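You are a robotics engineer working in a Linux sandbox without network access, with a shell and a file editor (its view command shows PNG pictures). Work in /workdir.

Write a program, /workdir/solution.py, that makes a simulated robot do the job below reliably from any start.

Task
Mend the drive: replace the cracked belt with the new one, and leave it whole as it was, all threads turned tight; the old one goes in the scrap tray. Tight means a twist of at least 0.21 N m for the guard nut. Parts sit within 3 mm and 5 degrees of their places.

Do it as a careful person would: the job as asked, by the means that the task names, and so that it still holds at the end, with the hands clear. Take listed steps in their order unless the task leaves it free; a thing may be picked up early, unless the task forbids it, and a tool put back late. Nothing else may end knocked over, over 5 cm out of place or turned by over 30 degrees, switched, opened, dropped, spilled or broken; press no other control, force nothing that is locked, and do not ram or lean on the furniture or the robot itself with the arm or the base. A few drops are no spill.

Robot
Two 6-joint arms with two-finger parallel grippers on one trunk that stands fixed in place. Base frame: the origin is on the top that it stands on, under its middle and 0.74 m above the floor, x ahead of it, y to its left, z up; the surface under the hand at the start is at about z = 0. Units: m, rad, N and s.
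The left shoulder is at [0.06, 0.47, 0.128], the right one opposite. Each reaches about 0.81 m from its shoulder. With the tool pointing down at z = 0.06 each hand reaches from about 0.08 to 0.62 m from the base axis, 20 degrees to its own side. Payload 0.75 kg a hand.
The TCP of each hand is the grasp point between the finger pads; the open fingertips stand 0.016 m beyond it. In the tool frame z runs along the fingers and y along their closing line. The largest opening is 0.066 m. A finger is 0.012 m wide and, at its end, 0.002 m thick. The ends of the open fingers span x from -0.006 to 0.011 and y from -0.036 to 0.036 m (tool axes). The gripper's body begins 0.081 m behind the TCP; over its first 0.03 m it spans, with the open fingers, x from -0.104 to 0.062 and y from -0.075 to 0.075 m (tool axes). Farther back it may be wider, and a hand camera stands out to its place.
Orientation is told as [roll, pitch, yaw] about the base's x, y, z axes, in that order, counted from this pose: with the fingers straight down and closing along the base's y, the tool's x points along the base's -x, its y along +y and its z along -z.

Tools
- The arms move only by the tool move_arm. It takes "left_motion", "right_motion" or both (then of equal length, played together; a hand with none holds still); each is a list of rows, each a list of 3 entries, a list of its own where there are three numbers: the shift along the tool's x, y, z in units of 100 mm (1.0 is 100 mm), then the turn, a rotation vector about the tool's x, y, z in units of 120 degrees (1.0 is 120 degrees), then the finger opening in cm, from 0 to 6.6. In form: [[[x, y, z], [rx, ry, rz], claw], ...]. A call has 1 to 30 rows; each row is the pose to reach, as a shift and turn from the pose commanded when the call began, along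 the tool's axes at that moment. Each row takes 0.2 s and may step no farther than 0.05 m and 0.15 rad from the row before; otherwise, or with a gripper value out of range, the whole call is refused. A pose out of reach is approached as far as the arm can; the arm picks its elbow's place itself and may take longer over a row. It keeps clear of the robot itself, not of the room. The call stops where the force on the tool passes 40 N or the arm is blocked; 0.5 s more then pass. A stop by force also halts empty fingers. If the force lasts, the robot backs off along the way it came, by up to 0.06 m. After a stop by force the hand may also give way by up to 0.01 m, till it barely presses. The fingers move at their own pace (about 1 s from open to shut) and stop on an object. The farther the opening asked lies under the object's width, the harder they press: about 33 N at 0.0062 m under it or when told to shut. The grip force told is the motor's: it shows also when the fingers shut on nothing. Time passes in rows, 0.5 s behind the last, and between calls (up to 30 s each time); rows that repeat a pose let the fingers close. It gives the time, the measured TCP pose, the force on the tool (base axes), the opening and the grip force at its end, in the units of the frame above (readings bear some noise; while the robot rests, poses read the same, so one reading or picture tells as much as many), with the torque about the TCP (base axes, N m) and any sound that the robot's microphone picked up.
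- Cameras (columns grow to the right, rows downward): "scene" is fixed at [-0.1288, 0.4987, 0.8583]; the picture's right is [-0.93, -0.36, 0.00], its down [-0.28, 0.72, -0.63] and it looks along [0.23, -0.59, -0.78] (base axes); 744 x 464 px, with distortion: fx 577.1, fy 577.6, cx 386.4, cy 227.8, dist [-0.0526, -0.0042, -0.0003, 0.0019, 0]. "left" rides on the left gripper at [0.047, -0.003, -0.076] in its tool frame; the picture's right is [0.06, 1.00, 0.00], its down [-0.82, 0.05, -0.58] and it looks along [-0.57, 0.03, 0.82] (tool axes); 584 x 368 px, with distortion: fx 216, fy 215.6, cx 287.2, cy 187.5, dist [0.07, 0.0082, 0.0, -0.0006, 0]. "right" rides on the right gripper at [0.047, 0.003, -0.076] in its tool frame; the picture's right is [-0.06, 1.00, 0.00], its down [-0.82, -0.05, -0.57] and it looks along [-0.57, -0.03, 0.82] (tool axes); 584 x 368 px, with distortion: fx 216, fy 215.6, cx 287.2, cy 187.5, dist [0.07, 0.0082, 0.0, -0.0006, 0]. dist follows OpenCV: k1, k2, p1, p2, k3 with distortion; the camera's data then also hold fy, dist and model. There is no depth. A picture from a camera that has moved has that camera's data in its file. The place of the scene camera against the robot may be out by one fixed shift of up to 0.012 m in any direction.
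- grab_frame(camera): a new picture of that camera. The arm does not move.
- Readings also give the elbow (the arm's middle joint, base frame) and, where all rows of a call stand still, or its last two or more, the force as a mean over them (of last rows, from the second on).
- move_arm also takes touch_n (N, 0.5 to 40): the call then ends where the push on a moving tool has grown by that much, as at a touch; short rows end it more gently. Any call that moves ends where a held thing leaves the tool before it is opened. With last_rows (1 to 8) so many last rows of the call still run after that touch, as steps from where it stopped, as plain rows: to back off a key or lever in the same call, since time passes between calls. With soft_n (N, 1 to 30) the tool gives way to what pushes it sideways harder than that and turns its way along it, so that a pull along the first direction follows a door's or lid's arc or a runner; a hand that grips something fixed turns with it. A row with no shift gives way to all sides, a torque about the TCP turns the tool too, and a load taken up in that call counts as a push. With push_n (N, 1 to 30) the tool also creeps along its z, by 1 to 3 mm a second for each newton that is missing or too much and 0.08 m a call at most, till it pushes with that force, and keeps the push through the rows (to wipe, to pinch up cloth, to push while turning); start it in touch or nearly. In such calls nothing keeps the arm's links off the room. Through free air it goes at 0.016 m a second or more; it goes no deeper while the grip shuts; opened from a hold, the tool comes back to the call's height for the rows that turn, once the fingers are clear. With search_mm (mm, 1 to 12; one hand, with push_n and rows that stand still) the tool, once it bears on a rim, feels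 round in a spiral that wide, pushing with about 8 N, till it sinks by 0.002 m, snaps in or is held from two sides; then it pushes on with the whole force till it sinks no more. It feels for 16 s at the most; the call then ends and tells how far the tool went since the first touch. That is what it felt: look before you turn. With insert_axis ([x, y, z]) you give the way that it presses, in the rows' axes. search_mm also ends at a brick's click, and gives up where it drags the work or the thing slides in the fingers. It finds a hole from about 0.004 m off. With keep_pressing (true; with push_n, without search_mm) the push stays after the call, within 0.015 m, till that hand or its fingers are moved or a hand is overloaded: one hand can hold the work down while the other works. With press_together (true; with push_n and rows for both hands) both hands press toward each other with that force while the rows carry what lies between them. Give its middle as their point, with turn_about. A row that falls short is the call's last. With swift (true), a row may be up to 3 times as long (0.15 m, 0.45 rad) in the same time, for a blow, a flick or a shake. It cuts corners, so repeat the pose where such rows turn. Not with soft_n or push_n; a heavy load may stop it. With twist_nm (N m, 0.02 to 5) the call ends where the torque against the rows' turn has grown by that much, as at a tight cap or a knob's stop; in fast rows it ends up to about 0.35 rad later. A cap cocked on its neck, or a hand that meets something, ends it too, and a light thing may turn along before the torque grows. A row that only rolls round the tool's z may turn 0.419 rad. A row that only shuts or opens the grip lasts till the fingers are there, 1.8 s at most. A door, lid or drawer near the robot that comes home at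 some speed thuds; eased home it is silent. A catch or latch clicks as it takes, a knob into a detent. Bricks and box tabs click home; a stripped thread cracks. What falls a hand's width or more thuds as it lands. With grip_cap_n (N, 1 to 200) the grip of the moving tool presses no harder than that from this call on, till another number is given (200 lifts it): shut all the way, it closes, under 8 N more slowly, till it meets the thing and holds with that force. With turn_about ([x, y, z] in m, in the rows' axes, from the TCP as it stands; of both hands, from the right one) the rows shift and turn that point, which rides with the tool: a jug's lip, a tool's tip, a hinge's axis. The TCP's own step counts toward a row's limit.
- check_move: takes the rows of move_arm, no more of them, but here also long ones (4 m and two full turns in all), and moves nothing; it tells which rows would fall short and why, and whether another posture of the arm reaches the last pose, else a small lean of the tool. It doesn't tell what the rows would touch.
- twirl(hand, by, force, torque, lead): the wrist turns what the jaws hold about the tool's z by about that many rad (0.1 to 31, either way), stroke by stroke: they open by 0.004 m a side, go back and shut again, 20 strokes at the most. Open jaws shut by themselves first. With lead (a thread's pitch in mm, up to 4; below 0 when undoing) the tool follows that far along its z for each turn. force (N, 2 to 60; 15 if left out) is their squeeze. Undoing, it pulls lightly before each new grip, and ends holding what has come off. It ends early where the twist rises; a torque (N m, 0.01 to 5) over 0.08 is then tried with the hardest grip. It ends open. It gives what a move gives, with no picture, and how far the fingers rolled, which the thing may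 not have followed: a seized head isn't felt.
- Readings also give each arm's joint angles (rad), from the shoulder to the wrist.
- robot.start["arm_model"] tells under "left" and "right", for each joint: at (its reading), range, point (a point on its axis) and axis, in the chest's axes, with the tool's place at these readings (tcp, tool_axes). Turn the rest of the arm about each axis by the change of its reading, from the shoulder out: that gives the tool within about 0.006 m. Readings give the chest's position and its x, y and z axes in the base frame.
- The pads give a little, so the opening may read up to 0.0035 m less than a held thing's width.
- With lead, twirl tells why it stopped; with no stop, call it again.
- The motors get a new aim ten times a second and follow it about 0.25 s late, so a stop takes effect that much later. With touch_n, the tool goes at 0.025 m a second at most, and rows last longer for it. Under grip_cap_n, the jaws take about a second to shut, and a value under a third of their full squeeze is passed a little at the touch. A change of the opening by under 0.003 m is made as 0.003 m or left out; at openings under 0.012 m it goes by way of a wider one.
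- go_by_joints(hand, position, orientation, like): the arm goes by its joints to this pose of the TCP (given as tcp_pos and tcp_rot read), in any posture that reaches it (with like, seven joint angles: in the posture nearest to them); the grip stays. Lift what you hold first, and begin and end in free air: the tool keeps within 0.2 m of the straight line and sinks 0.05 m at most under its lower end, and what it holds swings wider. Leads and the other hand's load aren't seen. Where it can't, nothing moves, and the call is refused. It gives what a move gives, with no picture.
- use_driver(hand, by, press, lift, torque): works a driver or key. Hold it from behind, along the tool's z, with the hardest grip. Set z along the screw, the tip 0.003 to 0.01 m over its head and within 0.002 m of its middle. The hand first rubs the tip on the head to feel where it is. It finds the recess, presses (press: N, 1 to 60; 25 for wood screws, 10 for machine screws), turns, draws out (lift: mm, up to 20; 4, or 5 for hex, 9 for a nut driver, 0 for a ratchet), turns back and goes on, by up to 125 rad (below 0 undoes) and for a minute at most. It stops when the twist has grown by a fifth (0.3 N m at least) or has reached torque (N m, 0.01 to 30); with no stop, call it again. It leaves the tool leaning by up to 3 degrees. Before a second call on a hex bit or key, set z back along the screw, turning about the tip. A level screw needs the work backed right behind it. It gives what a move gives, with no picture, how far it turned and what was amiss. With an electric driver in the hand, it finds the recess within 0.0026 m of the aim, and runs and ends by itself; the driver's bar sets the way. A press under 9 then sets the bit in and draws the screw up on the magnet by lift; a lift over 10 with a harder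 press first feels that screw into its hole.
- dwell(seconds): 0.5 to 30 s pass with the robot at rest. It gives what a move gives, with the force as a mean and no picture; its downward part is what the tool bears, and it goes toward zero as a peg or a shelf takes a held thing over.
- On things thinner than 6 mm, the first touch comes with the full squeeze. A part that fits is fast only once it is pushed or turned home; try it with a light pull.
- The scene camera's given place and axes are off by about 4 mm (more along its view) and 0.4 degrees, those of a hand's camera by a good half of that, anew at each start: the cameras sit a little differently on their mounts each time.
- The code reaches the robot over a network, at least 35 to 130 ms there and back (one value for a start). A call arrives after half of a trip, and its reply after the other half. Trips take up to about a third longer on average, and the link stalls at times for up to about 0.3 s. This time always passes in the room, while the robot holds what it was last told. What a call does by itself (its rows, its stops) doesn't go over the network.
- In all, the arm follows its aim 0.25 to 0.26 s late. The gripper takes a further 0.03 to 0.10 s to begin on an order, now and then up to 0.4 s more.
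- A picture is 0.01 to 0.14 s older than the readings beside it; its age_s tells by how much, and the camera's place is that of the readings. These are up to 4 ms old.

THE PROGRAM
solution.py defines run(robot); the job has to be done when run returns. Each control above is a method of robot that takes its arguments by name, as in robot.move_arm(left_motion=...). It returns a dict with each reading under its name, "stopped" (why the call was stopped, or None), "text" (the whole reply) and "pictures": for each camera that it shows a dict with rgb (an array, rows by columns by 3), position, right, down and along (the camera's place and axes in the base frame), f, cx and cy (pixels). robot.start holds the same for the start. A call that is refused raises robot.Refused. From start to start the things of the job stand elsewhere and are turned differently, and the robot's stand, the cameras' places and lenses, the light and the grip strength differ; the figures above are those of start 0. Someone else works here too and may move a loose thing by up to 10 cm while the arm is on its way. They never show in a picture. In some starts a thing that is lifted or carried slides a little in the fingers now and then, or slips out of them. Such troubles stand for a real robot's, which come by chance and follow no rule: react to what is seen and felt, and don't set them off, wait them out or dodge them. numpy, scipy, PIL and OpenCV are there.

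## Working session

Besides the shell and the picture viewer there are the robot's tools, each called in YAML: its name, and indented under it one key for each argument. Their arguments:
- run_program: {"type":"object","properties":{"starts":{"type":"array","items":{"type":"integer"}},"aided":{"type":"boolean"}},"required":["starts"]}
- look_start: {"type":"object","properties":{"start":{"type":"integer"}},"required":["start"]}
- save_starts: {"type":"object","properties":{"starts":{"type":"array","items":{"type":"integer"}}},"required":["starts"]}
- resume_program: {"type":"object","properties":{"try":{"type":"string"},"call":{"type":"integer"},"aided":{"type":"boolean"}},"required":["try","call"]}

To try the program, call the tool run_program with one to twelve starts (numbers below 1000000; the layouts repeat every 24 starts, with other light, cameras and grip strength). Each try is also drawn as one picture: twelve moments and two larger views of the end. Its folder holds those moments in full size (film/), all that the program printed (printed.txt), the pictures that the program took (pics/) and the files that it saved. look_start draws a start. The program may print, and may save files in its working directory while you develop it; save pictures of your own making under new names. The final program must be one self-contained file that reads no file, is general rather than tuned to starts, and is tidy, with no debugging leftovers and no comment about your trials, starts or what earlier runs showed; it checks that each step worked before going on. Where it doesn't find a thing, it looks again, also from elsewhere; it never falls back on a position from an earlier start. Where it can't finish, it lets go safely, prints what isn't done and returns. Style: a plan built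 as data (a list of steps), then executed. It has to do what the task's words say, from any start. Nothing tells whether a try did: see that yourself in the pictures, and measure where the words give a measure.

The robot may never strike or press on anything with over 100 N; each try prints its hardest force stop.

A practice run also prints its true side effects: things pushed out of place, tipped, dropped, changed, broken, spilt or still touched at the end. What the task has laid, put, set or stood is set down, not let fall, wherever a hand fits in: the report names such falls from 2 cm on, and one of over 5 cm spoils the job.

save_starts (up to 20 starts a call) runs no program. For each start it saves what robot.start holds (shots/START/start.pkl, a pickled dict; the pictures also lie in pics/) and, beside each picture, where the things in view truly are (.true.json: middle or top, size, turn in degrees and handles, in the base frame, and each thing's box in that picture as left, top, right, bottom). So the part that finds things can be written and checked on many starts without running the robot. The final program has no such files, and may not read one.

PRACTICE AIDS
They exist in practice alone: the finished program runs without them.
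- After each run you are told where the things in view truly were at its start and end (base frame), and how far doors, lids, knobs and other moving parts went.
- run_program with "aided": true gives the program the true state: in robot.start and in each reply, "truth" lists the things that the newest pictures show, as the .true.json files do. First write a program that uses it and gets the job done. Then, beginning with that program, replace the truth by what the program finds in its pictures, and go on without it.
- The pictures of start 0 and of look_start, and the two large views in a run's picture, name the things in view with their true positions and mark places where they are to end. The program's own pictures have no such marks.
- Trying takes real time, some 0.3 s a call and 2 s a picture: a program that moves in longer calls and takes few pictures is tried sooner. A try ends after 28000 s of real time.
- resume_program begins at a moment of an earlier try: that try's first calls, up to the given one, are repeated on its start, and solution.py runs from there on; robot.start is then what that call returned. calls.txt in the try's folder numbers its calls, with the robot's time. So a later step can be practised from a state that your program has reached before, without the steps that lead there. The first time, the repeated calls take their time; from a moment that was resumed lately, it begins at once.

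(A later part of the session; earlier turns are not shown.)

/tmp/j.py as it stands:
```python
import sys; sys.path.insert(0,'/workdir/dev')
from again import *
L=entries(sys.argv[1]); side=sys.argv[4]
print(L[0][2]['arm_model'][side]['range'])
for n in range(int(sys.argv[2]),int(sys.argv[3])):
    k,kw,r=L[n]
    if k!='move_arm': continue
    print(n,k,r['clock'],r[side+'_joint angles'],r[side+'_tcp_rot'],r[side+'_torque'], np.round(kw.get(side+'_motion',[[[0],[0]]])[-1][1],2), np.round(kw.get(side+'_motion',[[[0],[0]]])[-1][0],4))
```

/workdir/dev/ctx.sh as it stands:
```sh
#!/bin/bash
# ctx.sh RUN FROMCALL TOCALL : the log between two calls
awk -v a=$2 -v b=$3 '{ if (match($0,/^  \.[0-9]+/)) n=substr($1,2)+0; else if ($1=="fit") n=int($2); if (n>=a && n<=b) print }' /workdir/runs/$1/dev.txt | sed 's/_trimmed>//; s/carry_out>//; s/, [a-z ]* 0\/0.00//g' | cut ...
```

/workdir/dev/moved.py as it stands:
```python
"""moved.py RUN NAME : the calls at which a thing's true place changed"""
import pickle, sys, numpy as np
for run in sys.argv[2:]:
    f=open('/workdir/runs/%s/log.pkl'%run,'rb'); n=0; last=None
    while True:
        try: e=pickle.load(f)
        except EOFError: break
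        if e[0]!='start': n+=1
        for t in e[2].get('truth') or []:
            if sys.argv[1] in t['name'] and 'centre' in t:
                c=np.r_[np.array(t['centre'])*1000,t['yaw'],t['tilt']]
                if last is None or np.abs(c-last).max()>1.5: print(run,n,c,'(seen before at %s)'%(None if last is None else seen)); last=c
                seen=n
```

```bash
cd /workdir && dev/ctx.sh 023_start23 374 392 150 | grep -v "    fit"; python3 /tmp/j.py 023_start23 376 386 left | cut -c1-150; dev/ctx.sh 023_start27 400 416 110 | grep -v "    fit"
```

```text
  .374 726s screw_on>reach_for l rows 6 [118.7 -12.5 132.4] F [0.9, -1.9, 1.8] Tz -0.03 gap 44.7 
    trim True [-0.  -1.  -1.6  0.3  0.1  0.1] -> [-0.  -1.  -1.6  0.3  0.1  0.1]
    look 0.95 arm [-0.6 -0.1 -0.1  0.1  0.  -0.1] first nut err[1.7 4.4 0.3] 0.0 tilt 0/0.6 off[ 0.3  0.2  7.3 -0.5  0.4  0. ]
  .376 728s spin>roll l rows 8 [118.1 -12.1 128.4] F [0.3, -3.5, 3.3] Tz 0.02 gap 44.7 
  .377 733s spin>roll l rows 15 [118.8 -11.4 126.9] F [-0.3, -0.2, 3.7] Tz 0.05 gap 28.6 
  .378 737s spin>roll l rows 15 [118.5 -11.2 126.6] F [-0.3, 2.5, 0.0] Tz -0.01 gap 38.6 
  .379 740s spin>roll l rows 15 [119.  -11.6 125.4] F [-0.7, 1.9, 4.1] Tz 0.07 gap 28.7 
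  .380 744s spin>roll l rows 15 [118.8 -11.9 124.2] F [-0.1, -3.9, 1.7] Tz 0.02 gap 38.7 
  .381 748s spin>roll l rows 15 [119.4 -11.5 122.2] F [-1.0, 1.4, 3.1] Tz -0.26 gap 27.1 !! stopped in row 14 (left hand): the torque grew by the amou
  .382 749s spin>roll l rows 1 [119.2 -11.1 122.4] F [-0.4, -1.1, -0.2] Tz 0.01 gap 38.1 
  .383 752s spin>roll l rows 12 [119.2 -11.9 122.4] F [0.9, 0.3, 0.3] Tz -0.02 gap 45.1 
  .384 754s spin>roll l rows 25 [118.7 -11.5 122.4] F [1.7, -2.0, 1.8] Tz -0.17 gap 27.2 !! stopped in row 4 (left hand): the torque grew by the amoun
  .385 755s spin>roll l rows 1 [119.2 -11.6 122.4] F [0.4, -1.1, 1.5] Tz -0.09 gap 38.2 
  .386 757s tighten>roll l rows 5 [118.7 -11.8 122.4] F [-0.9, 2.3, -0.4] Tz 0.0 gap 38.2 
  .387 758s twist>roll l rows 2 [118.7 -11.8 122.5] F [-0.8, -1.3, 0.3] Tz 0.02 gap 38.2 
  .388 759s twist>roll l rows 2 [118.9 -11.7 122.4] F [1.4, -1.2, 0.3] Tz -0.01 gap 38.2 
  .389 760s twist>roll l rows 2 [118.8 -11.7 122.4] F [-0.3, -0.3, 1.7] Tz 0.04 gap 38.2 
  .390 761s twist>roll l rows 2 [118.7 -11.7 122.4] F [0.0, 2.1, -0.5] Tz 0.06 gap 38.2 
  .391 762s tighten>set_claw l rows 1 [118.7 -11.3 122.2] F [0.9, 4.9, -0.2] Tz 0.07 gap 27.1 
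  .392 763s twist>roll l rows 2 [118.7 -11.3 122.2] F [-0.5, 5.4, -0.3] Tz 0.06 gap 27.1 
[[-3.05433, 3.05433], [-1.81514, 1.22173], [0.0, 0.0], [0.03491, 3.10669], [-3.05433, 3.05433], [-1.8326, 2.19911], [-3.05433, 3.05433]]
376 move_arm 728.5 [1.442, 0.475, 0.0, 1.227, 0.021, 1.449, 2.889] [0.023, -0.005, 1.449] [0.16, -0.02, 0.02] [ 0.    0.   -1.42] [0. 0. 0.]
377 move_arm 732.6 [1.442, 0.475, 0.0, 1.232, 0.019, 1.445, -2.887] [0.016, -0.017, 1.96] [0.24, -0.24, 0.05] [0.   0.   2.77] [0.     0.     0.0115]
378 move_arm 736.6 [1.442, 0.476, 0.0, 1.232, 0.021, 1.447, 2.897] [0.024, -0.009, 1.459] [-0.08, 0.01, -0.01] [ 0.    0.   -2.77] [0. 0. 0.]
379 move_arm 740.5 [1.442, 0.476, 0.0, 1.234, 0.019, 1.443, -2.887] [0.016, -0.019, 1.958] [0.06, -0.31, 0.07] [0.   0.   2.77] [0.     0.     0.0115]
380 move_arm 744.3 [1.442, 0.478, 0.0, 1.237, 0.021, 1.438, 2.89] [0.023, -0.007, 1.454] [0.13, -0.03, 0.02] [ 0.    0.   -2.77] [0. 0. 0.]
381 move_arm 748.1 [1.442, 0.48, 0.0, 1.239, 0.017, 1.438, -1.953] [-0.007, -0.022, 2.892] [-0.38, -0.05, -0.26] [0.   0.   2.77] [0.     0.     0.011
382 move_arm 749.2 [1.44, 0.48, 0.0, 1.239, 0.019, 1.438, -1.929] [-0.009, -0.024, 2.918] [0.11, 0.0, 0.01] [0. 0. 0.] [0. 0. 0.]
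383 move_arm 752.2 [1.442, 0.48, 0.0, 1.239, 0.019, 1.435, 2.89] [0.021, -0.007, 1.452] [0.01, 0.01, -0.02] [ 0.    0.   -2.31] [0. 0. 0.]
384 move_arm 753.9 [1.443, 0.48, 0.0, 1.239, 0.014, 1.438, 2.721] [0.019, -0.009, 1.281] [-0.14, 0.01, -0.17] [0.   0.   2.77] [0.     0.     0.0115]
385 move_arm 755.0 [1.442, 0.48, 0.0, 1.239, 0.014, 1.436, 2.749] [0.019, -0.009, 1.309] [-0.04, -0.05, -0.09] [0. 0. 0.] [0. 0. 0.]
  .400 776s screw_on>reach_for l rows 5 [117.1 -16.8 137.8] F [-0.2, 0.2, 1.2] Tz -0.02 gap 44.6 
    trim True [0.  0.6 0.1 0.5 0.1 0.1] -> [0.  0.6 0.1 0.5 0.1 0.1]
    look 0.95 arm [-0.1 -0.   0.3 -0.1  0.2 -0.1] first nut err[-3.7 -0.8  0.7] 0.0 tilt 0/0.3 off[-0.1  0.2  
  .402 778s spin>roll l rows 7 [117.8 -16.5 133.2] F [-0.2, 3.2, -0.8] Tz -0.02 gap 44.6 
  .403 782s spin>roll l rows 15 [116.7 -16.6 132.8] F [-1.2, 0.7, 2.4] Tz 0.02 gap 28.8 
  .404 786s spin>roll l rows 15 [118.4 -16.6 131.7] F [-0.4, -2.9, 1.1] Tz -0.01 gap 37.7 
  .405 790s spin>roll l rows 15 [116.6 -16.6 130.1] F [-0.6, -1.4, 2.7] Tz 0.01 gap 28.5 
  .406 794s spin>roll l rows 15 [118.1 -16.3 129.7] F [0.0, -4.0, 1.0] Tz 0.04 gap 38.6 
  .407 798s spin>roll l rows 15 [116.5 -16.3 128.9] F [-2.3, 0.2, 0.1] Tz 0.02 gap 28.8 
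  .408 801s spin>roll l rows 15 [117.5 -15.8 128.2] F [-0.1, 0.5, -0.3] Tz -0.01 gap 38.6 
  .409 805s spin>roll l rows 15 [116.5 -16.2 127. ] F [-1.0, -1.3, 4.9] Tz 0.04 gap 28.8 
  .410 809s spin>roll l rows 15 [118.6 -16.4 126.2] F [0.0, 0.8, -0.3] Tz -0.02 gap 37.7 
  .411 813s spin>roll l rows 15 [116.6 -16.6 125.7] F [-1.5, 2.6, 0.7] Tz 0.04 gap 28.5 
  .412 814s spin>roll l rows 1 [117.6 -16.4 125.8] F [0.8, -2.6, 1.3] Tz 0.03 gap 38.6 
  .413 817s spin>roll l rows 14 [117.6 -16.3 125.6] F [-0.5, 0.4, -0.8] Tz 0.0 gap 44.6 
  .414 819s spin>roll l rows 25 [117.5 -16.6 125.6] F [0.7, 0.6, 0.2] Tz -0.1 gap 28.8 !! stopped in row 4 (le
  .415 820s spin>roll l rows 1 [117.4 -16.6 125.6] F [0.4, -0.7, 0.9] Tz 0.0 gap 37.7 
  .416 822s tighten>roll l rows 4 [117.3 -16.8 125.7] F [0.0, 3.2, -1.5] Tz -0.01 gap 37.7 
```

```bash
cd /workdir && grep -E "^(== |!! )" runs/023_start21/dev.txt | sed -n 13,30p | cut -c1-120;  dev/ctx.sh 023_start21 222 290 165; python3 dev/moved.py "new belt" 023_start21 | head -30 | cut -c13-70 | paste - -
```

```text
== 07 put the cracked belt in the scrap tray (call 195, 426 s)
== 07t taken (call 210)
== 08 fit the new belt (call 222, 472 s)
== 08t taken (call 232)
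!! TROUBLE fit the new belt the new belt does not lie in the fingers as it should
== recover (call 234)
!! TROUBLE recover the right arm was stopped: stopped in row 19 (right hand): the force on the tool passed its limit at 
== recover (call 240)
!! TROUBLE recover the right arm was stopped: stopped in row 5 (right hand): the force on the tool passed its limit at 4
== recover (call 244)
== 08 fit the new belt (call 259, 545 s)
== 09 press on the large flange (call 300, 596 s)
== 09t taken (call 309)
== 10 press on the small flange (call 328, 637 s)
== 10t taken (call 336)
== 11 put on the guard (call 360, 684 s)
== 11t taken (call 369)
== 12 screw the first nut tight (call 391, 726 s)
    fit 222.1 l cracked belt 449/0.95, drive 10/0.07 
    look 0.95 arm [-0.1 -1.  -1.8  0.2 -0.   0.1] cracked belt err[ 0.1 -1.3 -0.5] 0.3 tilt 0/0.0
   cpu 6.4
== 08 fit the new belt (call 222, 472 s)
  .223 479s reach_for>travel l rows 21 [315.  465.7 305.9] F [-3.3, -0.6, -4.0] Tz -0.01 gap 20.1 
  .224 485s reach_for>travel r rows 23 [315.5  23.6  42.7] F [-3.0, -6.9, -0.1] Tz 0.0 gap 19.8 
    fit 225.1 r new belt 357/0.99, drive 129/0.96 
    look 0.99 arm [ 0.8  0.4 -0.1  0.3 -0.2 -0.1] new belt err[ 3.4  1.3 -0.5] 0.1 tilt 0/0.0
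  .226 486s take>reach_for r rows 3 [312.9  23.4  33.4] F [1.3, 1.2, 2.4] Tz -0.01 gap 19.8 
  .227 488s take>reach_for r rows 6 [312.1  24.4  16.2] F [-0.1, -0.1, 10.3] Tz 0.0 gap 19.8 
    trim True [-1.4 -0.6 -0.7 -0.2  0.3  0.2] -> [-1.4 -0.6 -0.7 -0.2  0.3  0.2]
    fit 228.1 r new belt 341/0.97, drive 107/0.87 
    look 0.97 arm [ 0.3  0.3 -0.1 -0.1 -0.3 -0. ] new belt err[ 3.3  1.2 -0.5] 0.1 tilt 0/0.0
  .229 490s pick_up>set_claw r rows 1 [313.9  23.9  16. ] F [2.6, 1.1, 12.5] Tz 0.06 gap 2.2 
  .230 492s take>pick_up r rows 11 [313.3  22.4  48. ] F [0.7, -2.6, -9.4] Tz 0.05 gap 2.5 
  .231 494s take>pick_up r rows 3 [313.4  22.6  51. ] F [3.3, 6.5, -7.2] Tz 0.07 gap 2.5 
    fit 232.1 r new belt 260/0.98, drive 51/0.88 
    look 0.98 arm [ 0.1  0.1  0.1  0.  -0.  -0.1] new belt err[ 1.4 -0.1 -1.4] 0.6 tilt 5/2.4
== 08t taken (call 232)
  .233 498s fit_belt>travel r rows 11 [ 207.9 -104.6  139. ] F [2.1, 9.8, 6.0] Tz -0.1 gap 2.2 
    fit 234.1 r new belt 340/0.46, drive 6/0.68 BAD
    look 0.00 arm [0. 0. 0. 0. 0. 0.] new belt err[ 3.9 -1.8 -6.1] 5.8 tilt 69/4.9 off[ 8.4  1.3 64.5 -1.4 -4.7 -0.7]
    fit 234.2 r new belt 286/0.34, drive 6/0.67 BAD
    look 0.00 arm [0. 0. 0. 0. 0. 0.] new belt err[ 3.9 -1.8 -6.1] 5.8 tilt 69/4.9 off[ 8.4  1.3 64.5 -1.4 -4.7 -0.7]
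    fit 234.3 r new belt 418/0.67, drive 5/0.77 BAD
    look 0.00 arm [0. 0. 0. 0. 0. 0.] new belt err[ 3.8 -0.8 -6. ] 5.9 tilt 69/14.7 off[ 10.7   1.5  65.   -0.4 -14.7  -0.6]
    fit 234.4 r new belt 325/0.38, drive 6/0.68 BAD
    look 0.00 arm [0. 0. 0. 0. 0. 0.] new belt err[ 4.  -2.8 -6. ] 5.6 tilt 69/5.7 off[ 6.1  1.1 64.5 -2.4  5.2 -0.7]
    fit 234.5 r new belt 435/0.68, drive 5/0.76 BAD
    look 0.00 arm [0. 0. 0. 0. 0. 0.] new belt err[ 3.7  0.2 -5.7] 5.8 tilt 69/24.6 off[ 12.8   1.7  65.9   0.5 -24.6  -0.5]
    fit 234.6 r new belt 361/0.49, drive 6/0.68 BAD
    look 0.00 arm [0. 0. 0. 0. 0. 0.] new belt err[ 4.1 -3.7 -5.7] 5.2 tilt 69/15.5 off[ 3.8  0.9 64.8 -3.4 15.2 -0.8]
!! TROUBLE fit the new belt the new belt does not lie in the fingers as it should
== recover (call 234)
  .235 500s recover>relax l rows 2 [315.7 466.  306.5] F [-1.4, 0.6, 0.5] Tz -0.02 gap 20.1 
  .236 502s recover>set_claw l rows 1 [315.8 466.  306.4] F [1.9, -1.2, 1.6] Tz 0.0 gap 30.1 
  .237 502s recover>relax r rows 2 [ 205.2 -106.6  136.6] F [-0.9, 4.0, 0.7] Tz -0.15 gap 2.2 
  .238 505s _recovered>recover r rows 9 [ 204.4 -109.   157.3] F [-0.5, -0.5, -2.7] Tz -0.02 gap 2.2 
  .239 507s _recovered>recover r rows 5 [ 205.8 -107.   166.2] F [2.6, 5.3, 0.5] Tz 0.02 gap 2.2 
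  .240 514s set_down>travel r rows 19 [ 313.9 -490.7   81.3] F [-2.2, 0.2, 7.9] Tz -0.03 gap 3.1 !! stopped in row 19 (right hand): the force on the tool passed its 
!! TROUBLE recover the right arm was stopped: stopped in row 19 (right hand): the force on the tool passed its limit at 47 N (the readings are from after the stop); 
== recover (call 240)
  .241 515s recover>set_claw l rows 1 [316.  466.  305.5] F [-1.0, 0.3, -2.2] Tz 0.0 gap 40.0 
  .242 516s recover>relax r rows 2 [ 311.8 -489.2   82.7] F [-0.3, 0.9, 0.6] Tz -0.12 gap 2.5 
  .243 519s _recovered>recover r rows 9 [ 311.4 -490.8  114.2] F [0.2, -0.2, -3.2] Tz 0.02 gap 2.2 
  .244 523s set_down>travel r rows 5 [ 307.  -510.7   75.6] F [0.9, 2.2, 1.7] Tz -0.13 gap 2.8 !! stopped in row 5 (right hand): the force on the tool passed its lim
!! TROUBLE recover the right arm was stopped: stopped in row 5 (right hand): the force on the tool passed its limit at 40 N (the readings are from after the stop); t
== recover (call 244)
  .245 524s recover>set_claw l rows 1 [316.2 466.  306.1] F [-2.3, 0.8, -1.7] Tz -0.03 gap 50.2 
  .246 526s _recovered>recover r rows 9 [ 306.  -513.6  106.9] F [0.1, -1.1, -4.2] Tz -0.01 gap 2.2 
  .247 531s set_down>travel r rows 5 [ 305.4 -513.4   68.4] F [3.2, 4.1, 29.5] Tz -0.07 gap 3.4 
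    fit 248.1 r new belt 431/0.84 
    look 0.84 arm [0. 0. 0. 0. 0. 0.] new belt err[7.5 3.4 0.7] 4.8 tilt 55/50.2
  .249 534s park>set_down r rows 11 [ 290.8 -527.    24.2] F [-4.4, -0.4, 4.4] Tz 0.04 gap 2.2 
  .250 535s set_down>sink r rows 3 [ 293.1 -527.2   23.1] F [-4.3, -1.8, 6.3] Tz 0.13 gap 2.2 
  .251 536s set_down>sink r rows 3 [ 293.1 -527.1   21.2] F [-3.6, -1.7, 8.0] Tz 0.1 gap 2.2 
  .252 538s set_down>sink r rows 3 [ 293.1 -527.1   21.1] F [-2.2, -0.3, 14.4] Tz 0.09 gap 2.2 
  .253 538s set_down>sink r rows 2 [ 293.1 -527.1   21.1] F [-3.5, 1.1, 19.7] Tz 0.09 gap 2.2 
  .254 540s let_go>relax r rows 2 [ 293.1 -527.1   21. ] F [1.5, 1.1, 14.5] Tz 0.06 gap 2.2 
  .255 540s let_go>relax r rows 2 [ 293.1 -527.1   21. ] F [0.5, -1.2, 7.1] Tz 0.16 gap 2.2 
  .256 542s let_go>relax r rows 2 [ 292.6 -527.    21.2] F [0.7, -1.7, 2.5] Tz 0.08 gap 2.2 
  .257 543s open_and_rise>set_claw r rows 1 [ 294.3 -527.8   21.8] F [0.5, -1.8, 2.7] Tz 0.08 gap 19.5 
  .258 545s let_go>open_and_rise r rows 7 [ 290.6 -525.5   54.3] F [-1.3, -1.3, -2.0] Tz 0.05 gap 20.1 
    fit 259.1 r new belt 517/1.00 
    look 1.00 arm [ 0.6  0.6 -0.6  0.  -0.1  0. ] new belt err[ 6.4  0.6 -0.5] 0.3 tilt 0/0.0
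== 08 fit the new belt (call 259, 545 s)
  .260 549s reach_for>travel r rows 9 [ 291.2 -519.7   55. ] F [4.6, -0.7, -0.7] Tz -0.02 gap 20.1 
    fit 261.1 r new belt 395/1.00 
    look 1.00 arm [-0.3  0.3 -0.8  0.1 -0.2  0.1] new belt err[ 6.4  0.3 -0.5] 0.3 tilt 0/0.0
  .262 551s take>reach_for r rows 3 [ 291.2 -521.7   41. ] F [0.4, -1.3, 2.9] Tz 0.02 gap 20.1 
  .263 552s take>reach_for r rows 6 [ 291.2 -521.8   19.6] F [0.9, -0.5, 2.1] Tz -0.01 gap 20.1 
    trim True [-0.   0.2  0.1  0.  -0.4 -0.1] -> [-0.   0.2  0.1  0.  -0.4 -0.1]
    fit 264.1 r new belt 394/0.99 
    look 0.99 arm [ 0.2  0.2 -0.5 -0.  -0.   0. ] new belt err[ 6.3  0.2 -0.5] 0.3 tilt 0/0.0
  .265 554s pick_up>set_claw r rows 1 [ 290.7 -521.9   18.9] F [0.2, 0.1, 3.7] Tz -0.02 gap 2.2 
  .266 557s take>pick_up r rows 11 [ 291.8 -521.4   58.6] F [0.0, -0.3, -3.4] Tz 0.0 gap 2.2 
    fit 267.1 r new belt 312/0.98 
    look 0.98 arm [0. 0. 0. 0. 0. 0.] new belt err[ 6.1 -0.6 -0.8] 0.3 tilt 0/1.5
  .268 563s fit_belt>travel r rows 19 [ 212.  -115.2  106.7] F [-2.1, -4.6, -2.2] Tz 0.01 gap 2.2 
    fit 269.1 r new belt 310/0.98, drive 3/1.00 
    look 0.98 arm [-0.2  0.  -0.   0.   0.1 -0. ] new belt err[ 2.9 -1.1  1.4] 0.5 tilt 2/2.4 off[-3.1 -1.6 31.9 -2.2  0.9 -0. ]
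  .270 564s fit_belt>line_up r rows 3 [ 211.2 -104.4  102.8] F [-2.5, -6.0, -1.2] Tz 0.05 gap 2.2 
  .271 565s trim r rows 2 [ 210.8 -103.   104.6] F [-2.2, -4.8, -0.9] Tz 0.02 gap 2.2 
    trim True [-0.1 -1.7 -2.9 -0.7 -0.4  0. ] -> [-0.5 -0.3 -1.1 -0.7 -0.4  0. ]
    fit 272.1 r new belt 313/1.00, drive 3/0.97 
    look 1.00 arm [-0.1  0.   0.   0.   0.  -0. ] new belt err[ 3.1 -1.2  2. ] 0.5 tilt 8/8.0 off[ 6.9  0.2 29.5 -1.5  7.9  0.1]
  .273 567s fit_belt>sink r rows 3 [ 210.9 -103.4  100.3] F [0.9, 1.4, 1.6] Tz -0.01 gap 2.2 
  .274 568s fit_belt>sink r rows 3 [ 211.4 -102.8   98.3] F [0.3, 0.1, 0.7] Tz -0.02 gap 2.2 
  .275 569s fit_belt>sink r rows 3 [ 211.3 -102.9   94.3] F [0.8, 1.0, 3.7] Tz -0.04 gap 2.2 
  .276 570s fit_belt>sink r rows 3 [ 211.5 -102.7   91.4] F [-0.1, 1.8, 2.0] Tz 0.01 gap 2.2 
  .277 572s <genexpr>>fit_belt r rows 3 [ 210.6 -105.6   88.4] F [1.8, 6.4, 0.1] Tz -0.01 gap 2.2 
  .278 573s <genexpr>>fit_belt r rows 2 [ 210.3 -107.3   88.8] F [2.7, 6.4, -1.0] Tz 0.04 gap 2.2 
  .279 574s <genexpr>>fit_belt r rows 2 [ 210.2 -108.8   89.1] F [1.8, 6.9, 1.0] Tz 0.02 gap 2.2 
  .280 575s <genexpr>>fit_belt r rows 2 [ 210.7 -109.8   89.1] F [2.4, 6.1, 0.7] Tz -0.01 gap 2.2 
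  .281 576s <genexpr>>fit_belt r rows 2 [ 211.1 -111.8   88.7] F [2.3, 6.5, -0.5] Tz -0.02 gap 2.2 
  .282 577s <genexpr>>fit_belt r rows 2 [ 211.  -112.4   88.7] F [2.9, 8.5, -1.0] Tz 0.0 gap 2.2 
  .283 578s <genexpr>>fit_belt r rows 2 [ 210.9 -112.6   88.6] F [2.3, 8.9, -0.7] Tz -0.06 gap 2.2 
  .284 579s fit_belt>relax r rows 2 [ 210.8 -112.7   88.7] F [0.9, 5.8, -1.7] Tz -0.03 gap 2.2 
  .285 580s fit_belt>relax r rows 2 [ 210.9 -112.6   88.9] F [0.4, 2.4, -3.4] Tz -0.05 gap 2.2 
    fit 286.1 r new belt 309/1.00, drive 4/0.89 
    look 1.00 arm [-0.  0.  0.  0.  0.  0.] new belt err[ 3.4 -0.6  2.2] 0.4 tilt 7/7.0 off[-2.4  0.2 14.6 -0.2  7.  -0.1]
  .287 583s <genexpr>>fit_belt r rows 9 [ 211.  -114.1   82.7] F [2.5, 6.8, 0.1] Tz -0.01 gap 2.2 
  .288 584s work_down>sink r rows 3 [ 211.3 -115.    79.5] F [1.9, 7.0, -0.3] Tz -0.01 gap 2.2 
  .289 585s work_down>sink r rows 3 [ 211.1 -114.9   76.9] F [1.8, 3.8, 0.8] Tz 0.05 gap 2.2 
  .290 586s work_down>sink r rows 3 [ 211.1 -114.8   75.7] F [-2.3, 0.0, 5.3] Tz -0.02 gap 2.2 
0 [287.  50.   8.  58.   0.] (seen before at None)	230 [288.  48.  38.  57.   3.] (seen before at 229)
231 [288.  48.  41.  57.   5.] (seen before at 230)	233 [178. -90. 134.  84.  69.] (seen before at 232)
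235 [176. -92. 133.  83.  69.] (seen before at 234)	238 [174. -96. 152.  82.  71.] (seen before at 237)
239 [176. -94. 162.  82.  73.] (seen before at 238)	240 [ 297. -478.   78.   16.   74.] (seen before at 239)
241 [ 296. -477.   79.   19.   73.] (seen before at 240)	242 [ 295. -476.   79.   22.   73.] (seen before at 241)
243 [ 294. -477.  109.   31.   73.] (seen before at 242)	244 [ 290. -499.   75.   30.   64.] (seen before at 243)
246 [ 289. -501.  104.   40.   63.] (seen before at 245)	247 [ 290. -501.   69.   31.   55.] (seen before at 246)
249 [ 272. -507.   12.   47.    4.] (seen before at 248)	250 [ 273. -508.   11.   49.    4.] (seen before at 249)
252 [ 274. -507.    9.   49.    3.] (seen before at 251)	257 [ 274. -507.    8.   48.    0.] (seen before at 256)
266 [ 274. -507.   48.   48.    0.] (seen before at 265)	268 [ 182. -102.   94.   90.    2.] (seen before at 267)
270 [180. -93.  89.  90.   8.] (seen before at 269)	271 [180. -91.  91.  90.   8.] (seen before at 270)
273 [180. -92.  87.  90.   7.] (seen before at 272)	274 [180. -91.  85.  90.   7.] (seen before at 273)
275 [180. -91.  81.  90.   7.] (seen before at 274)	276 [181. -91.  79.  90.   7.] (seen before at 275)
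277 [180. -94.  76.  90.   8.] (seen before at 276)	278 [179. -96.  76.  90.   8.] (seen before at 277)
280 [180. -98.  76.  90.   7.] (seen before at 279)	281 [ 180. -100.   76.   90.    7.] (seen before at 280)
```

```bash
cd /workdir; wc -l src/*; cat src/a_geometry* src/c_belief* src/d_arm*
```

```text
   99 src/a_geometry.py
  230 src/b_picture.py
  121 src/c_belief.py
  262 src/d_arm.py
  124 src/e_models.py
   79 src/f_sight.py
  147 src/g_bench.py
  596 src/h_job.py
 1658 total
"""Replace the cracked belt of the drive and put the drive together again.

The arms read their own pose badly, so the program keeps one Kalman estimate of the arms' reading
errors and of the places of all parts, and corrects it by fitting the parts' outlines to the pictures.
Units are m, rad and N; poses are 4 x 4 matrices.
"""
from itertools import chain, product

import cv2
import numpy as np
from scipy import ndimage
from scipy.linalg import block_diag
from scipy.spatial import ConvexHull
from scipy.spatial.transform import Rotation

MM = 0.001
DEG = np.pi / 180


class Trouble(Exception):
    """A step did not work."""


# ---------------------------------------------------------------- geometry

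DOWN = np.diag([-1.0, 1.0, -1.0])


def pose(position=(0, 0, 0), rotation=np.eye(3)):
    T = np.eye(4)
    T[:3, :3], T[:3, 3] = rotation, position
    return T


def rot(vector):
    return cv2.Rodrigues(np.asarray(vector, float))[0]


def flat(x=0.0, y=0.0, z=0.0, yaw=0.0):
    """The pose of a level thing."""
    return pose((x, y, z), rot([0, 0, yaw]))


def grip_at(x=0.0, y=0.0, z=0.0, yaw=0.0):
    """The pose of a tool that points straight down; its camera looks towards yaw."""
    return pose((x, y, z), rot([0, 0, yaw]) @ DOWN)


def inv(T):
    return pose(-T[:3, :3].T @ T[:3, 3], T[:3, :3].T)


def apply(T, points):
    return np.asarray(points) @ T[:3, :3].T + T[:3, 3]


def nudge(six):
    """The pose made of a shift and a rotation vector."""
    return pose(six[:3], rot(six[3:]))


def offset(A, B=np.eye(4)):
    """The shift and rotation vector that lead from pose B to pose A, in the outer axes."""
    return np.r_[A[:3, 3] - B[:3, 3], Rotation.from_matrix(A[:3, :3] @ B[:3, :3].T).as_rotvec()]


def raised(T, height):
    return flat(z=height) @ T


def spun(T, angle, centre=None):
    """A pose turned about the vertical through centre, or through itself."""
    centre = T[:3, 3] if centre is None else centre
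    return flat(*centre, angle) @ flat(*-centre) @ T


def heading(T):
    return np.arctan2(T[1, 0], T[0, 0])


def tilt(T):
    return np.arccos(min(1.0, abs(T[2, 2])))


def wrap(angle, period=2 * np.pi):
    return (angle + period / 2) % period - period / 2


def length(v):
    return np.linalg.norm(v, axis=-1)


def unit(v):
    return v / np.maximum(length(v), 1e-12)[..., None]


def ramp(x, low, high):
    return np.clip((x - low) / (high - low), 0, 1)


# ---------------------------------------------------------------- what is known

def spread(side, up, lean, turn):
    """Standard deviations of a level thing's pose, from mm and degrees."""
    return np.array([side * MM, side * MM, up * MM, lean * DEG, lean * DEG, turn * DEG])


class Belief:
    """One joint Gaussian over small corrections to all poses."""

    def __init__(self):
        self.mean, self.cov = np.zeros(0), np.zeros((0, 0))

    def add(self, sigma):
        self.mean = np.r_[self.mean, np.zeros(len(sigma))]
        self.cov = block_diag(self.cov, np.diag(np.square(sigma)))
        return np.arange(len(self.mean) - len(sigma), len(self.mean))

    def forget(self, slots, sigma, keep=0.0):
        self.mean[slots] *= keep
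        self.cov[slots] *= keep
        self.cov[:, slots] *= keep
        self.cov[slots, slots] += (1 - keep ** 2) * np.square(sigma)

    def loosen(self, slots, axes):
        self.cov = self.cov.copy()
        self.cov[np.ix_(slots, slots)] += axes @ axes.T

    def solve(self, slopes, misses, weights):
        """Mean and covariance given weighted linear measurements of the change from the present mean."""
        weighted = slopes.T * weights
        cov = np.linalg.solve(np.eye(len(self.mean)) + self.cov @ weighted @ slopes, self.cov)
        cov = (cov + cov.T) / 2
        return self.mean + cov @ weighted @ misses, cov


class Body:
    """A rigid thing that rests on the table (no parent), sits on another body or is held by an arm."""

    def __init__(self, belief, name, shape):
        self.belief, self.name, self.shape = belief, name, shape
        self.slots = belief.add(np.zeros(6))
        self.parent = self.seat = None

    def pose(self, mean=None):
        mean = self.belief.mean if mean is None else mean
        T = self.seat @ nudge(mean[self.slots])
        return T if self.parent is None else self.parent.pose(mean) @ T

    def is_placed(self):
        return self.seat is not None and (not isinstance(self.parent, Body) or self.parent.is_placed())

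    def chain(self):
        return list(self.slots) + ([] if self.parent is None else self.parent.chain())

    def put(self, parent, seat, sigma):
        self.parent, self.seat = parent, seat
        self.belief.forget(self.slots, sigma)

    def hand_to(self, parent, sigma):
        """Give the body another parent where it stands."""
        self.put(parent, self.pose() if parent is None else inv(parent.pose()) @ self.pose(), sigma)


def twists(camera, body, mean):
    """How each correction shifts and turns a body in the camera's axes."""
    result = np.zeros((6, len(mean)))
    seen_from = camera.eye(mean)
    back = inv(inv(seen_from) @ body.pose(mean))
    own = camera.chain()
    for slot in set(own) ^ set(body.chain()):
        other = mean.copy()
        other[slot] += 1e-5
        T = inv(camera.eye(other) if slot in own else seen_from) @ body.pose(other) @ back
        result[:, slot] = np.r_[T[:3, 3], (T - T.T)[[2, 0, 1], [1, 2, 0]] / 2] / 1e-5
    return result


def fit(belief, camera, picture, bodies, wanted, rough=()):
    """Correct the belief till the wanted bodies' outlines lie on the picture's edges.

    The rough bodies are first sought in a wide window. Returns the new mean and covariance, and for each wanted
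    body the length of outline in pixels that should show and the share of it that was found in place.
    """
    mean, cov = belief.mean, belief.cov
    picture.camera = camera.eye(mean)
    motion = {bodies.index(body): twists(camera, body, mean) for body in wanted}

    def trace(chosen):
        picture.camera = camera.eye(mean)
        edges = Outline(picture, [(b.shape, b.pose(mean)) for b in bodies], [bodies.index(b) for b in chosen])
        local, slopes = picture.slopes(edges.points, edges.normals), np.zeros((len(edges), len(mean)))
        for k, twist in motion.items():
            slopes[edges.owner == k] = local[edges.owner == k] @ twist
        return edges, slopes

    if rough:
        edges, slopes = trace(rough)
        if len(edges) > 10:
            shift = picture.best_shift(edges.pixels, edges.normals, edges.paint, 48)
            mean, _ = belief.solve(slopes, edges.normals @ shift, np.full(len(edges), 10 / len(edges)))
    for widest in (16, 12, 8, 5, 3, 2.5):
        edges, slopes = trace(wanted)
        if not len(edges):
            return belief.mean, belief.cov, {body: (0.0, 0.0) for body in wanted}
        reach = np.clip(3 * np.sqrt(((slopes @ belief.cov) * slopes).sum(1)) + 1.5, 2.5, widest)
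        found, clear, shadowed = picture.find_edges(edges.pixels, edges.normals, edges.paint, reach)
        size = np.minimum(edges.size, 5) * np.where(edges.paint == METAL, 0.02, 1)
        weight = clear * size / 3 / np.maximum(1, np.bincount(edges.owner, size)[edges.owner] / 200) / 0.5 ** 2
        misses, left = found + slopes @ (mean - belief.mean), found
        for tolerance in (0.7, 0.35, 0.25):
            mean, cov = belief.solve(slopes, misses, weight / (1 + (left / (tolerance * np.maximum(reach, 4))) ** 2))
            left = misses - slopes @ (mean - belief.mean)
    picture.camera = camera.eye(mean)
    in_place = (clear > 0.3) & (np.abs(left) < 1.5)
    counted = size * np.where(shadowed & ~in_place, 0.25, 1)
    owners = {body: edges.owner == bodies.index(body) for body in wanted}
    return mean, cov, {body: (size[own].sum(), counted[own & in_place].sum() / (counted[own].sum() + 1e-9))
                       for body, own in owners.items()}


# ---------------------------------------------------------------- arms

TIP = 16.1 * MM
OPEN = 66 * MM
HAND_LENGTH = 0.2
GIVE = 0.2 * MM
CAMERA_MOUNT = {"left": nudge([0.04719, -0.0026, -0.07558, -0.49021, -0.46185, 1.45885]),
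                "right": nudge([0.04699, 0.00281, -0.07522, -0.46841, -0.49783, 1.57458])}
FINGER_EDGES = np.array([[[8.45, 0, 16.1], [-1.3, 0, 16.1]], [[17.8, 22.07, -30.3], [8.45, 2.07, 16.1]],
                         [[-1.3, 0, 16.1], [-22.0, 5.75, -40.3]]]) * MM
FINGER_SOLIDS = [np.array([[8.4, 0, 16.1], [-1.3, 0, 16.1], [8.4, 2.1, 16.1], [-1.3, 2.1, 16.1],
                           [21.8, 31, -50], [21.8, 6, -50], [-30, 8, -62], [-30, 31, -62]]) * MM,
                 np.array([[x, y, z] for x, z in ((30.6, -52), (-30, -62), (29, -66)) for y in (6, 60)]) * MM]
JOINT_ERRORS = np.array([1, 1.2, 1.5, 2, 2.5, 3]) * DEG
FINGER = Shape([(solid, DARK, True) for solid in FINGER_SOLIDS])
PALM = Shape([box((-32, 32), (-75, 75), (-115, -81), DARK), box((30, 62), (-16, 16), (-100, -68), DARK),
              box((-125, -30), (-25, 25), (-150, -95), DARK)])
WOBBLE = np.array([0.4 * MM] * 3 + [0.2 * DEG] * 3)


class Chain:
    """The kinematics of one arm."""
    JOINTS = [0, 1, 3, 4, 5, 6]

    def __init__(self, model, chest):
        self.zero, self.range = np.array(model["at"])[self.JOINTS], np.array(model["range"])[self.JOINTS]
        self.points = np.array(model["point"])[self.JOINTS] + chest
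        self.axes = unit(np.array(model["axis"])[self.JOINTS])
        u, _, v = np.linalg.svd(np.transpose(model["tool_axes"]))
        self.tool = pose(np.array(model["tcp"]) + chest, u @ v)

    def forward(self, joints):
        """The tool's pose, and each joint's point and axis."""
        T, points, axes = np.eye(4), [], []
        for axis, point, angle in zip(self.axes, self.points, joints - self.zero):
            points.append(apply(T, point))
            axes.append(T[:3, :3] @ axis)
            R = rot(axis * angle)
            T = T @ pose(point - R @ point, R)
        return T @ self.tool, np.array(points), np.array(axes)

    def jacobian(self, joints):
        T, points, axes = self.forward(joints)
        return T, np.c_[np.cross(axes, T[:3, 3] - points), axes].T

    def inverse(self, goal, joints):
        """The joint angles for a pose, near the given ones; None where it is out of reach."""
        for _ in range(40):
            T, J = self.jacobian(joints)
            miss = offset(goal, T)
            if np.abs(miss).max() < 1e-5:
                return joints
            step = np.linalg.solve(J.T @ J + 1e-6 * np.eye(6), J.T @ miss)
            joints = joints + step * min(1, 0.4 / np.abs(step).max())
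        return None


class Arm:
    """One arm. All its poses are true ones: the readings corrected by the belief."""

    def __init__(self, robot, belief, side):
        self.robot, self.belief, self.side = robot, belief, side
        self.kinematics = Chain(robot.start["arm_model"][side], np.array(robot.start["chest position"]))
        self.joint_slots, self.shift_slots = belief.add(JOINT_ERRORS), belief.add([6 * MM] * 3)
        self.wobble_slots = belief.add(WOBBLE)
        self.mount = CAMERA_MOUNT[side]
        self.shoulder, self.load, self.heard = self.kinematics.points[1], None, ""
        self.slack, self.owed = np.zeros(6), np.zeros(6)
        self.read(robot.start)
        self.claw, self.last_seen = min(self.gap, OPEN), self.pose()

    def read(self, reply):
        reading = {key[len(self.side) + 1:]: value for key, value in reply.items() if key.startswith(self.side + "_")}
        T = pose(reading["tcp_pos"], Rotation.from_euler("xyz", reading["tcp_rot"]).as_matrix() @ DOWN)
        rough = np.array(reading["joint angles"])[Chain.JOINTS]
        exact = self.kinematics.inverse(T, rough)
        self.joints = rough if exact is None else exact
        self.gap, self.force = reading["finger_gap"], np.array(reading["wrist_force"])
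        self.torque = np.array(reading["torque"])
        self.stopped = reply["stopped"]
        self.heard += " ".join(line for line in reply["text"].splitlines() if "heard" in line)

    def pose(self, mean=None, joints=None):
        mean = self.belief.mean if mean is None else mean
        T = self.kinematics.forward((self.joints if joints is None else joints) + mean[self.joint_slots])[0]
        return pose(mean[self.shift_slots]) @ T @ nudge(mean[self.wobble_slots])

    def aim(self):
        """Where the tool would stand if nothing held it back."""
        return self.pose(joints=self.joints + self.owed)

    def eye(self, mean=None):
        return self.pose(mean) @ self.mount

    def chain(self):
        return [*self.joint_slots, *self.shift_slots, *self.wobble_slots]

    def joints_for(self, goal, near=None):
        """The joint readings at which the tool truly stands at goal, or None."""
        mean = self.belief.mean
        goal = pose(-mean[self.shift_slots]) @ goal @ inv(nudge(mean[self.wobble_slots]))
        joints = self.kinematics.inverse(goal, (self.joints if near is None else near) + mean[self.joint_slots])
        return None if joints is None else joints - mean[self.joint_slots]

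    def friction(self, joints):
        """How far each joint's aim has to lead before the joint follows."""
        reach = length((self.kinematics.forward(joints)[0][:3, 3] - self.kinematics.points[0])[:2])
        return np.array([3, 4 + 26 * reach, 9, 2, 5, 3]) * 1e-3

    def polar(self, T):
        """A tool pose as bearing, reach and height from the shoulder, two leans and the wrist's swing."""
        x, y = (T[:3, 3] - self.shoulder)[:2]
        bearing = np.arctan2(y, x)
        angles = Rotation.from_matrix(rot([0, 0, -bearing]) @ T[:3, :3] @ DOWN).as_euler("XYZ")
        return np.r_[bearing, np.hypot(x, y), T[2, 3], angles]

    def cartesian(self, polars):
        """The tool poses of polar ones."""
        bearing, reach, z = np.transpose(polars)[:3]
        T = np.tile(np.eye(4), (len(polars), 1, 1))
        T[:, :3, 3] = self.shoulder * [1, 1, 0] + np.c_[reach * np.cos(bearing), reach * np.sin(bearing), z]
        turn = Rotation.from_euler("z", bearing[:, None]) * Rotation.from_euler("XYZ", np.array(polars)[:, 3:])
        T[:, :3, :3] = turn.as_matrix() @ DOWN
        return T

    def viewpoint(self, towards, reach, z, swing):
        """An upright polar pose on the line from the shoulder towards a thing; swing is in degrees."""
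        return np.array([self.polar(towards)[0], reach, z, 0, 0, swing * DEG])

    def stretch(self, poses):
        """How far the wrist is from the shoulder at each tool pose."""
        return length(poses[..., :3, 3] - HAND_LENGTH * poses[..., :3, 2] - self.shoulder)

    def way(self, corners, pace):
        """The tool poses, one a row, from here through polar corners; the first and last steps are short."""
        corners = np.array([self.polar(self.aim()), *corners])
        change = np.diff(corners, axis=0)
        far = length(np.c_[change[:, 0] * np.maximum(corners[1:, 1], corners[:-1, 1]), change[:, 1:3]])
        turn = np.abs(change[:, 0] + change[:, 5]) + length(change[:, 3:5])
        rows = np.cumsum(np.r_[0, np.maximum(far / pace, np.maximum(turn, np.abs(change[:, 5])) / 0.11) + 1e-6])
        count = int(rows[-1]) + 1
        shares = np.cumsum([0.5] + [1] * (count - 1) + [0.5] if count > 2 else [1] * count) / count
        return self.cartesian(np.transpose([np.interp(shares * rows[-1], rows, column) for column in corners.T]))

    def follow(self, waypoints, rest=1, lead=True, wound=0.5, **options):
        """Move through joint readings, one a row, leading each joint by its friction.

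        The share wound of what the joints fall short of is taken to stay in them as a spring's tension.
        """
        before, slack, rows = self.joints + self.owed, self.slack, [np.zeros(6)]
        aim = self.kinematics.forward(before + slack * self.friction(before))[0]
        for joints, ahead in zip(waypoints, waypoints[2:] + waypoints[-1:] * 2):
            if lead:
                slack = np.clip(slack + 2 * (ahead - before) / self.friction(joints), -1, 1)
            step = offset(inv(aim) @ self.kinematics.forward(joints + slack * self.friction(joints))[0])
            count = int(max(length((step - rows[-1])[:3]) / 0.048, length((step - rows[-1])[3:]) / 0.145)) + 1
            rows.extend(np.linspace(rows[-1], step, count + 1)[1:])
            before = joints
        self.send([(row, self.claw) for row in rows[1:] + rows[-1:] * rest], **options)
        if not self.stopped:
            self.slack, self.owed = slack, wound * (waypoints[-1] - self.joints)

    def send(self, rows, **options):
        """Play rows of (shift and turn, claw)."""
        motion = [[(step[:3] * 10).tolist(), (step[3:] / (120 * DEG)).tolist(), claw * 100] for step, claw in rows]
        self.read(self.robot.move_arm(**{self.side + "_motion": motion}, **options))
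        if self.stopped:
            self.slack, self.owed = np.zeros(6), np.zeros(6)
        if self.load and self.gap < 0.4 * self.load.width:
            raise Trouble(f"the {self.load.name} has left the fingers")

    def move(self, corners, pace=35 * MM, **options):
        """Go through polar corners; False if the move was stopped."""
        waypoints = [self.joints]
        for T in self.way(corners, pace):
            waypoints.append(self.joints_for(T, waypoints[-1]))
            if waypoints[-1] is None:
                raise Trouble(f"the way of the {self.side} arm is out of its reach")
        for part in np.array_split(waypoints[1:], 1 + len(waypoints) // 27):
            self.follow(list(part), **options)
            if self.stopped:
                return False
        return True

    def feel(self, goals, pace=2 * MM):
        """Go through poses where something may be in the way; False if the move was stopped."""
        return self.move([self.polar(goal) for goal in goals], pace, wound=1)

    def trim(self, goal, side=0.6 * MM, along=0.6 * MM, up=2 * MM, lean=0.9 * DEG):
        """Work off what friction has left of the way to goal; side counts along the fingers' closing line."""
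        self.owed = np.zeros(6)
        for _ in range(10):
            miss = offset(goal, self.pose())
            ahead, aside = miss[:2] @ unit(goal[:2, :2].T).T
            if np.hypot(aside / side, ahead / along) < 1 and abs(miss[2]) < up and length(miss[3:]) < lean:
                return True
            before, friction = self.joints, self.friction(self.joints)
            step = np.linalg.solve(self.kinematics.jacobian(before)[1], miss * [1, 1, 0.7, 0.5, 0.5, 0.5])
            self.follow([before + step], lead=False, wound=0)
            self.slack = np.clip(self.slack + (step - self.joints + before) / friction, -1, 1)
        return False

    def set_claw(self, claw, **options):
        self.claw = claw
        self.send([(np.zeros(6), claw)], **options)

    def relax(self):
        """Give way to the force on the tool till little of it is left."""
        for _ in range(3):
            if length(self.force) > 5:
                self.send([(np.r_[GIVE * self.force @ self.pose()[:3, :3], 0, 0, 0], self.claw)] * 2)
        self.slack, self.owed = np.zeros(6), np.zeros(6)

    def roll_room(self):
        """How far the wrist can roll about the tool's z, backward (below 0) and forward."""
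        return np.sort((np.array([-2.9, 2.9]) - self.joints[5]) * -np.sign(self.kinematics.axes[5, 2]))

    def roll(self, stages, rate=0.415, **options):
        """Pass through stages of (angle about the tool's z, shift along it, claw), all counted from the start."""
        rows, before = [], np.zeros(6)
        for angle, shift, self.claw in stages:
            stage = np.array([0, 0, shift, 0, 0, angle])
            count = max(1, int(np.ceil(abs(angle - before[5]) / rate)))
            rows += [(row, self.claw) for row in np.linspace(before, stage, count + 1)[1:]]
            before = stage
        self.send(rows, **options)

    def picture(self):
        picture = Picture(self.robot.grab_frame(camera=self.side)["pictures"][self.side])
        moved = offset(self.pose(), self.last_seen)
        self.belief.forget(self.wobble_slots, WOBBLE, 0.9 * np.exp(-length(moved[:3]) / 0.08 - length(moved[3:])))
        self.last_seen, picture.camera, picture.gap, picture.joints = self.pose(), self.eye(), self.gap, self.joints
        for sign in (-1, 1):
            for solid in FINGER_SOLIDS:
                corners = (solid + [0, self.gap / 2, 0]) * [1, sign, 1]
                pixels = picture.project(np.linspace(corners[:, None], corners[None], 8).reshape(-1, 3), self.mount)
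                cv2.fillConvexPoly(picture.hidden, cv2.convexHull(pixels.round().astype(np.int32)), 1)
        picture.hidden = cv2.dilate(picture.hidden, np.ones((5, 5)))
        return picture

    def find_mount(self, pictures):
        """Fit the camera's place on the hand to the fingers' edges; returns the share of them that fits."""
        belief, mean = Belief(), np.zeros(6)
        belief.add([2 * MM] * 3 + [0.25 * DEG] * 3)
        for reach in (20, 12, 6, 3, 2, 2):
            self.mount, measured = CAMERA_MOUNT[self.side] @ nudge(mean), []
            for picture in pictures:
                picture.camera, hidden, picture.hidden = self.mount, picture.hidden, 0 * picture.hidden
                for sign in (-1, 1):
                    for (a, b), count in zip((FINGER_EDGES + [0, picture.gap / 2, 0]) * [1, sign, 1], (8, 20, 20)):
                        points = np.linspace(a, b, count)[2:-2]
                        pixels = picture.project(points)
                        normals = unit(picture.project(points + 1e-3 * (b - a)) - pixels)[:, ::-1] * [-sign, sign]
                        found, clear, _ = picture.find_edges(pixels, normals, np.full(len(points), DARK), reach)
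                        measured.append(np.c_[-picture.slopes(points, normals), found, clear])
                picture.hidden = hidden
            slopes, found, clear = (np.vstack(measured)[:, columns] for columns in (slice(6), 6, 7))
            mean, _ = belief.solve(slopes, found + slopes @ mean, clear / (1 + (3 * found / reach) ** 2) / 0.3 ** 2)
        self.mount = CAMERA_MOUNT[self.side] @ nudge(mean)
        return np.mean((clear > 0.5) & (np.abs(found) < 0.6))
```

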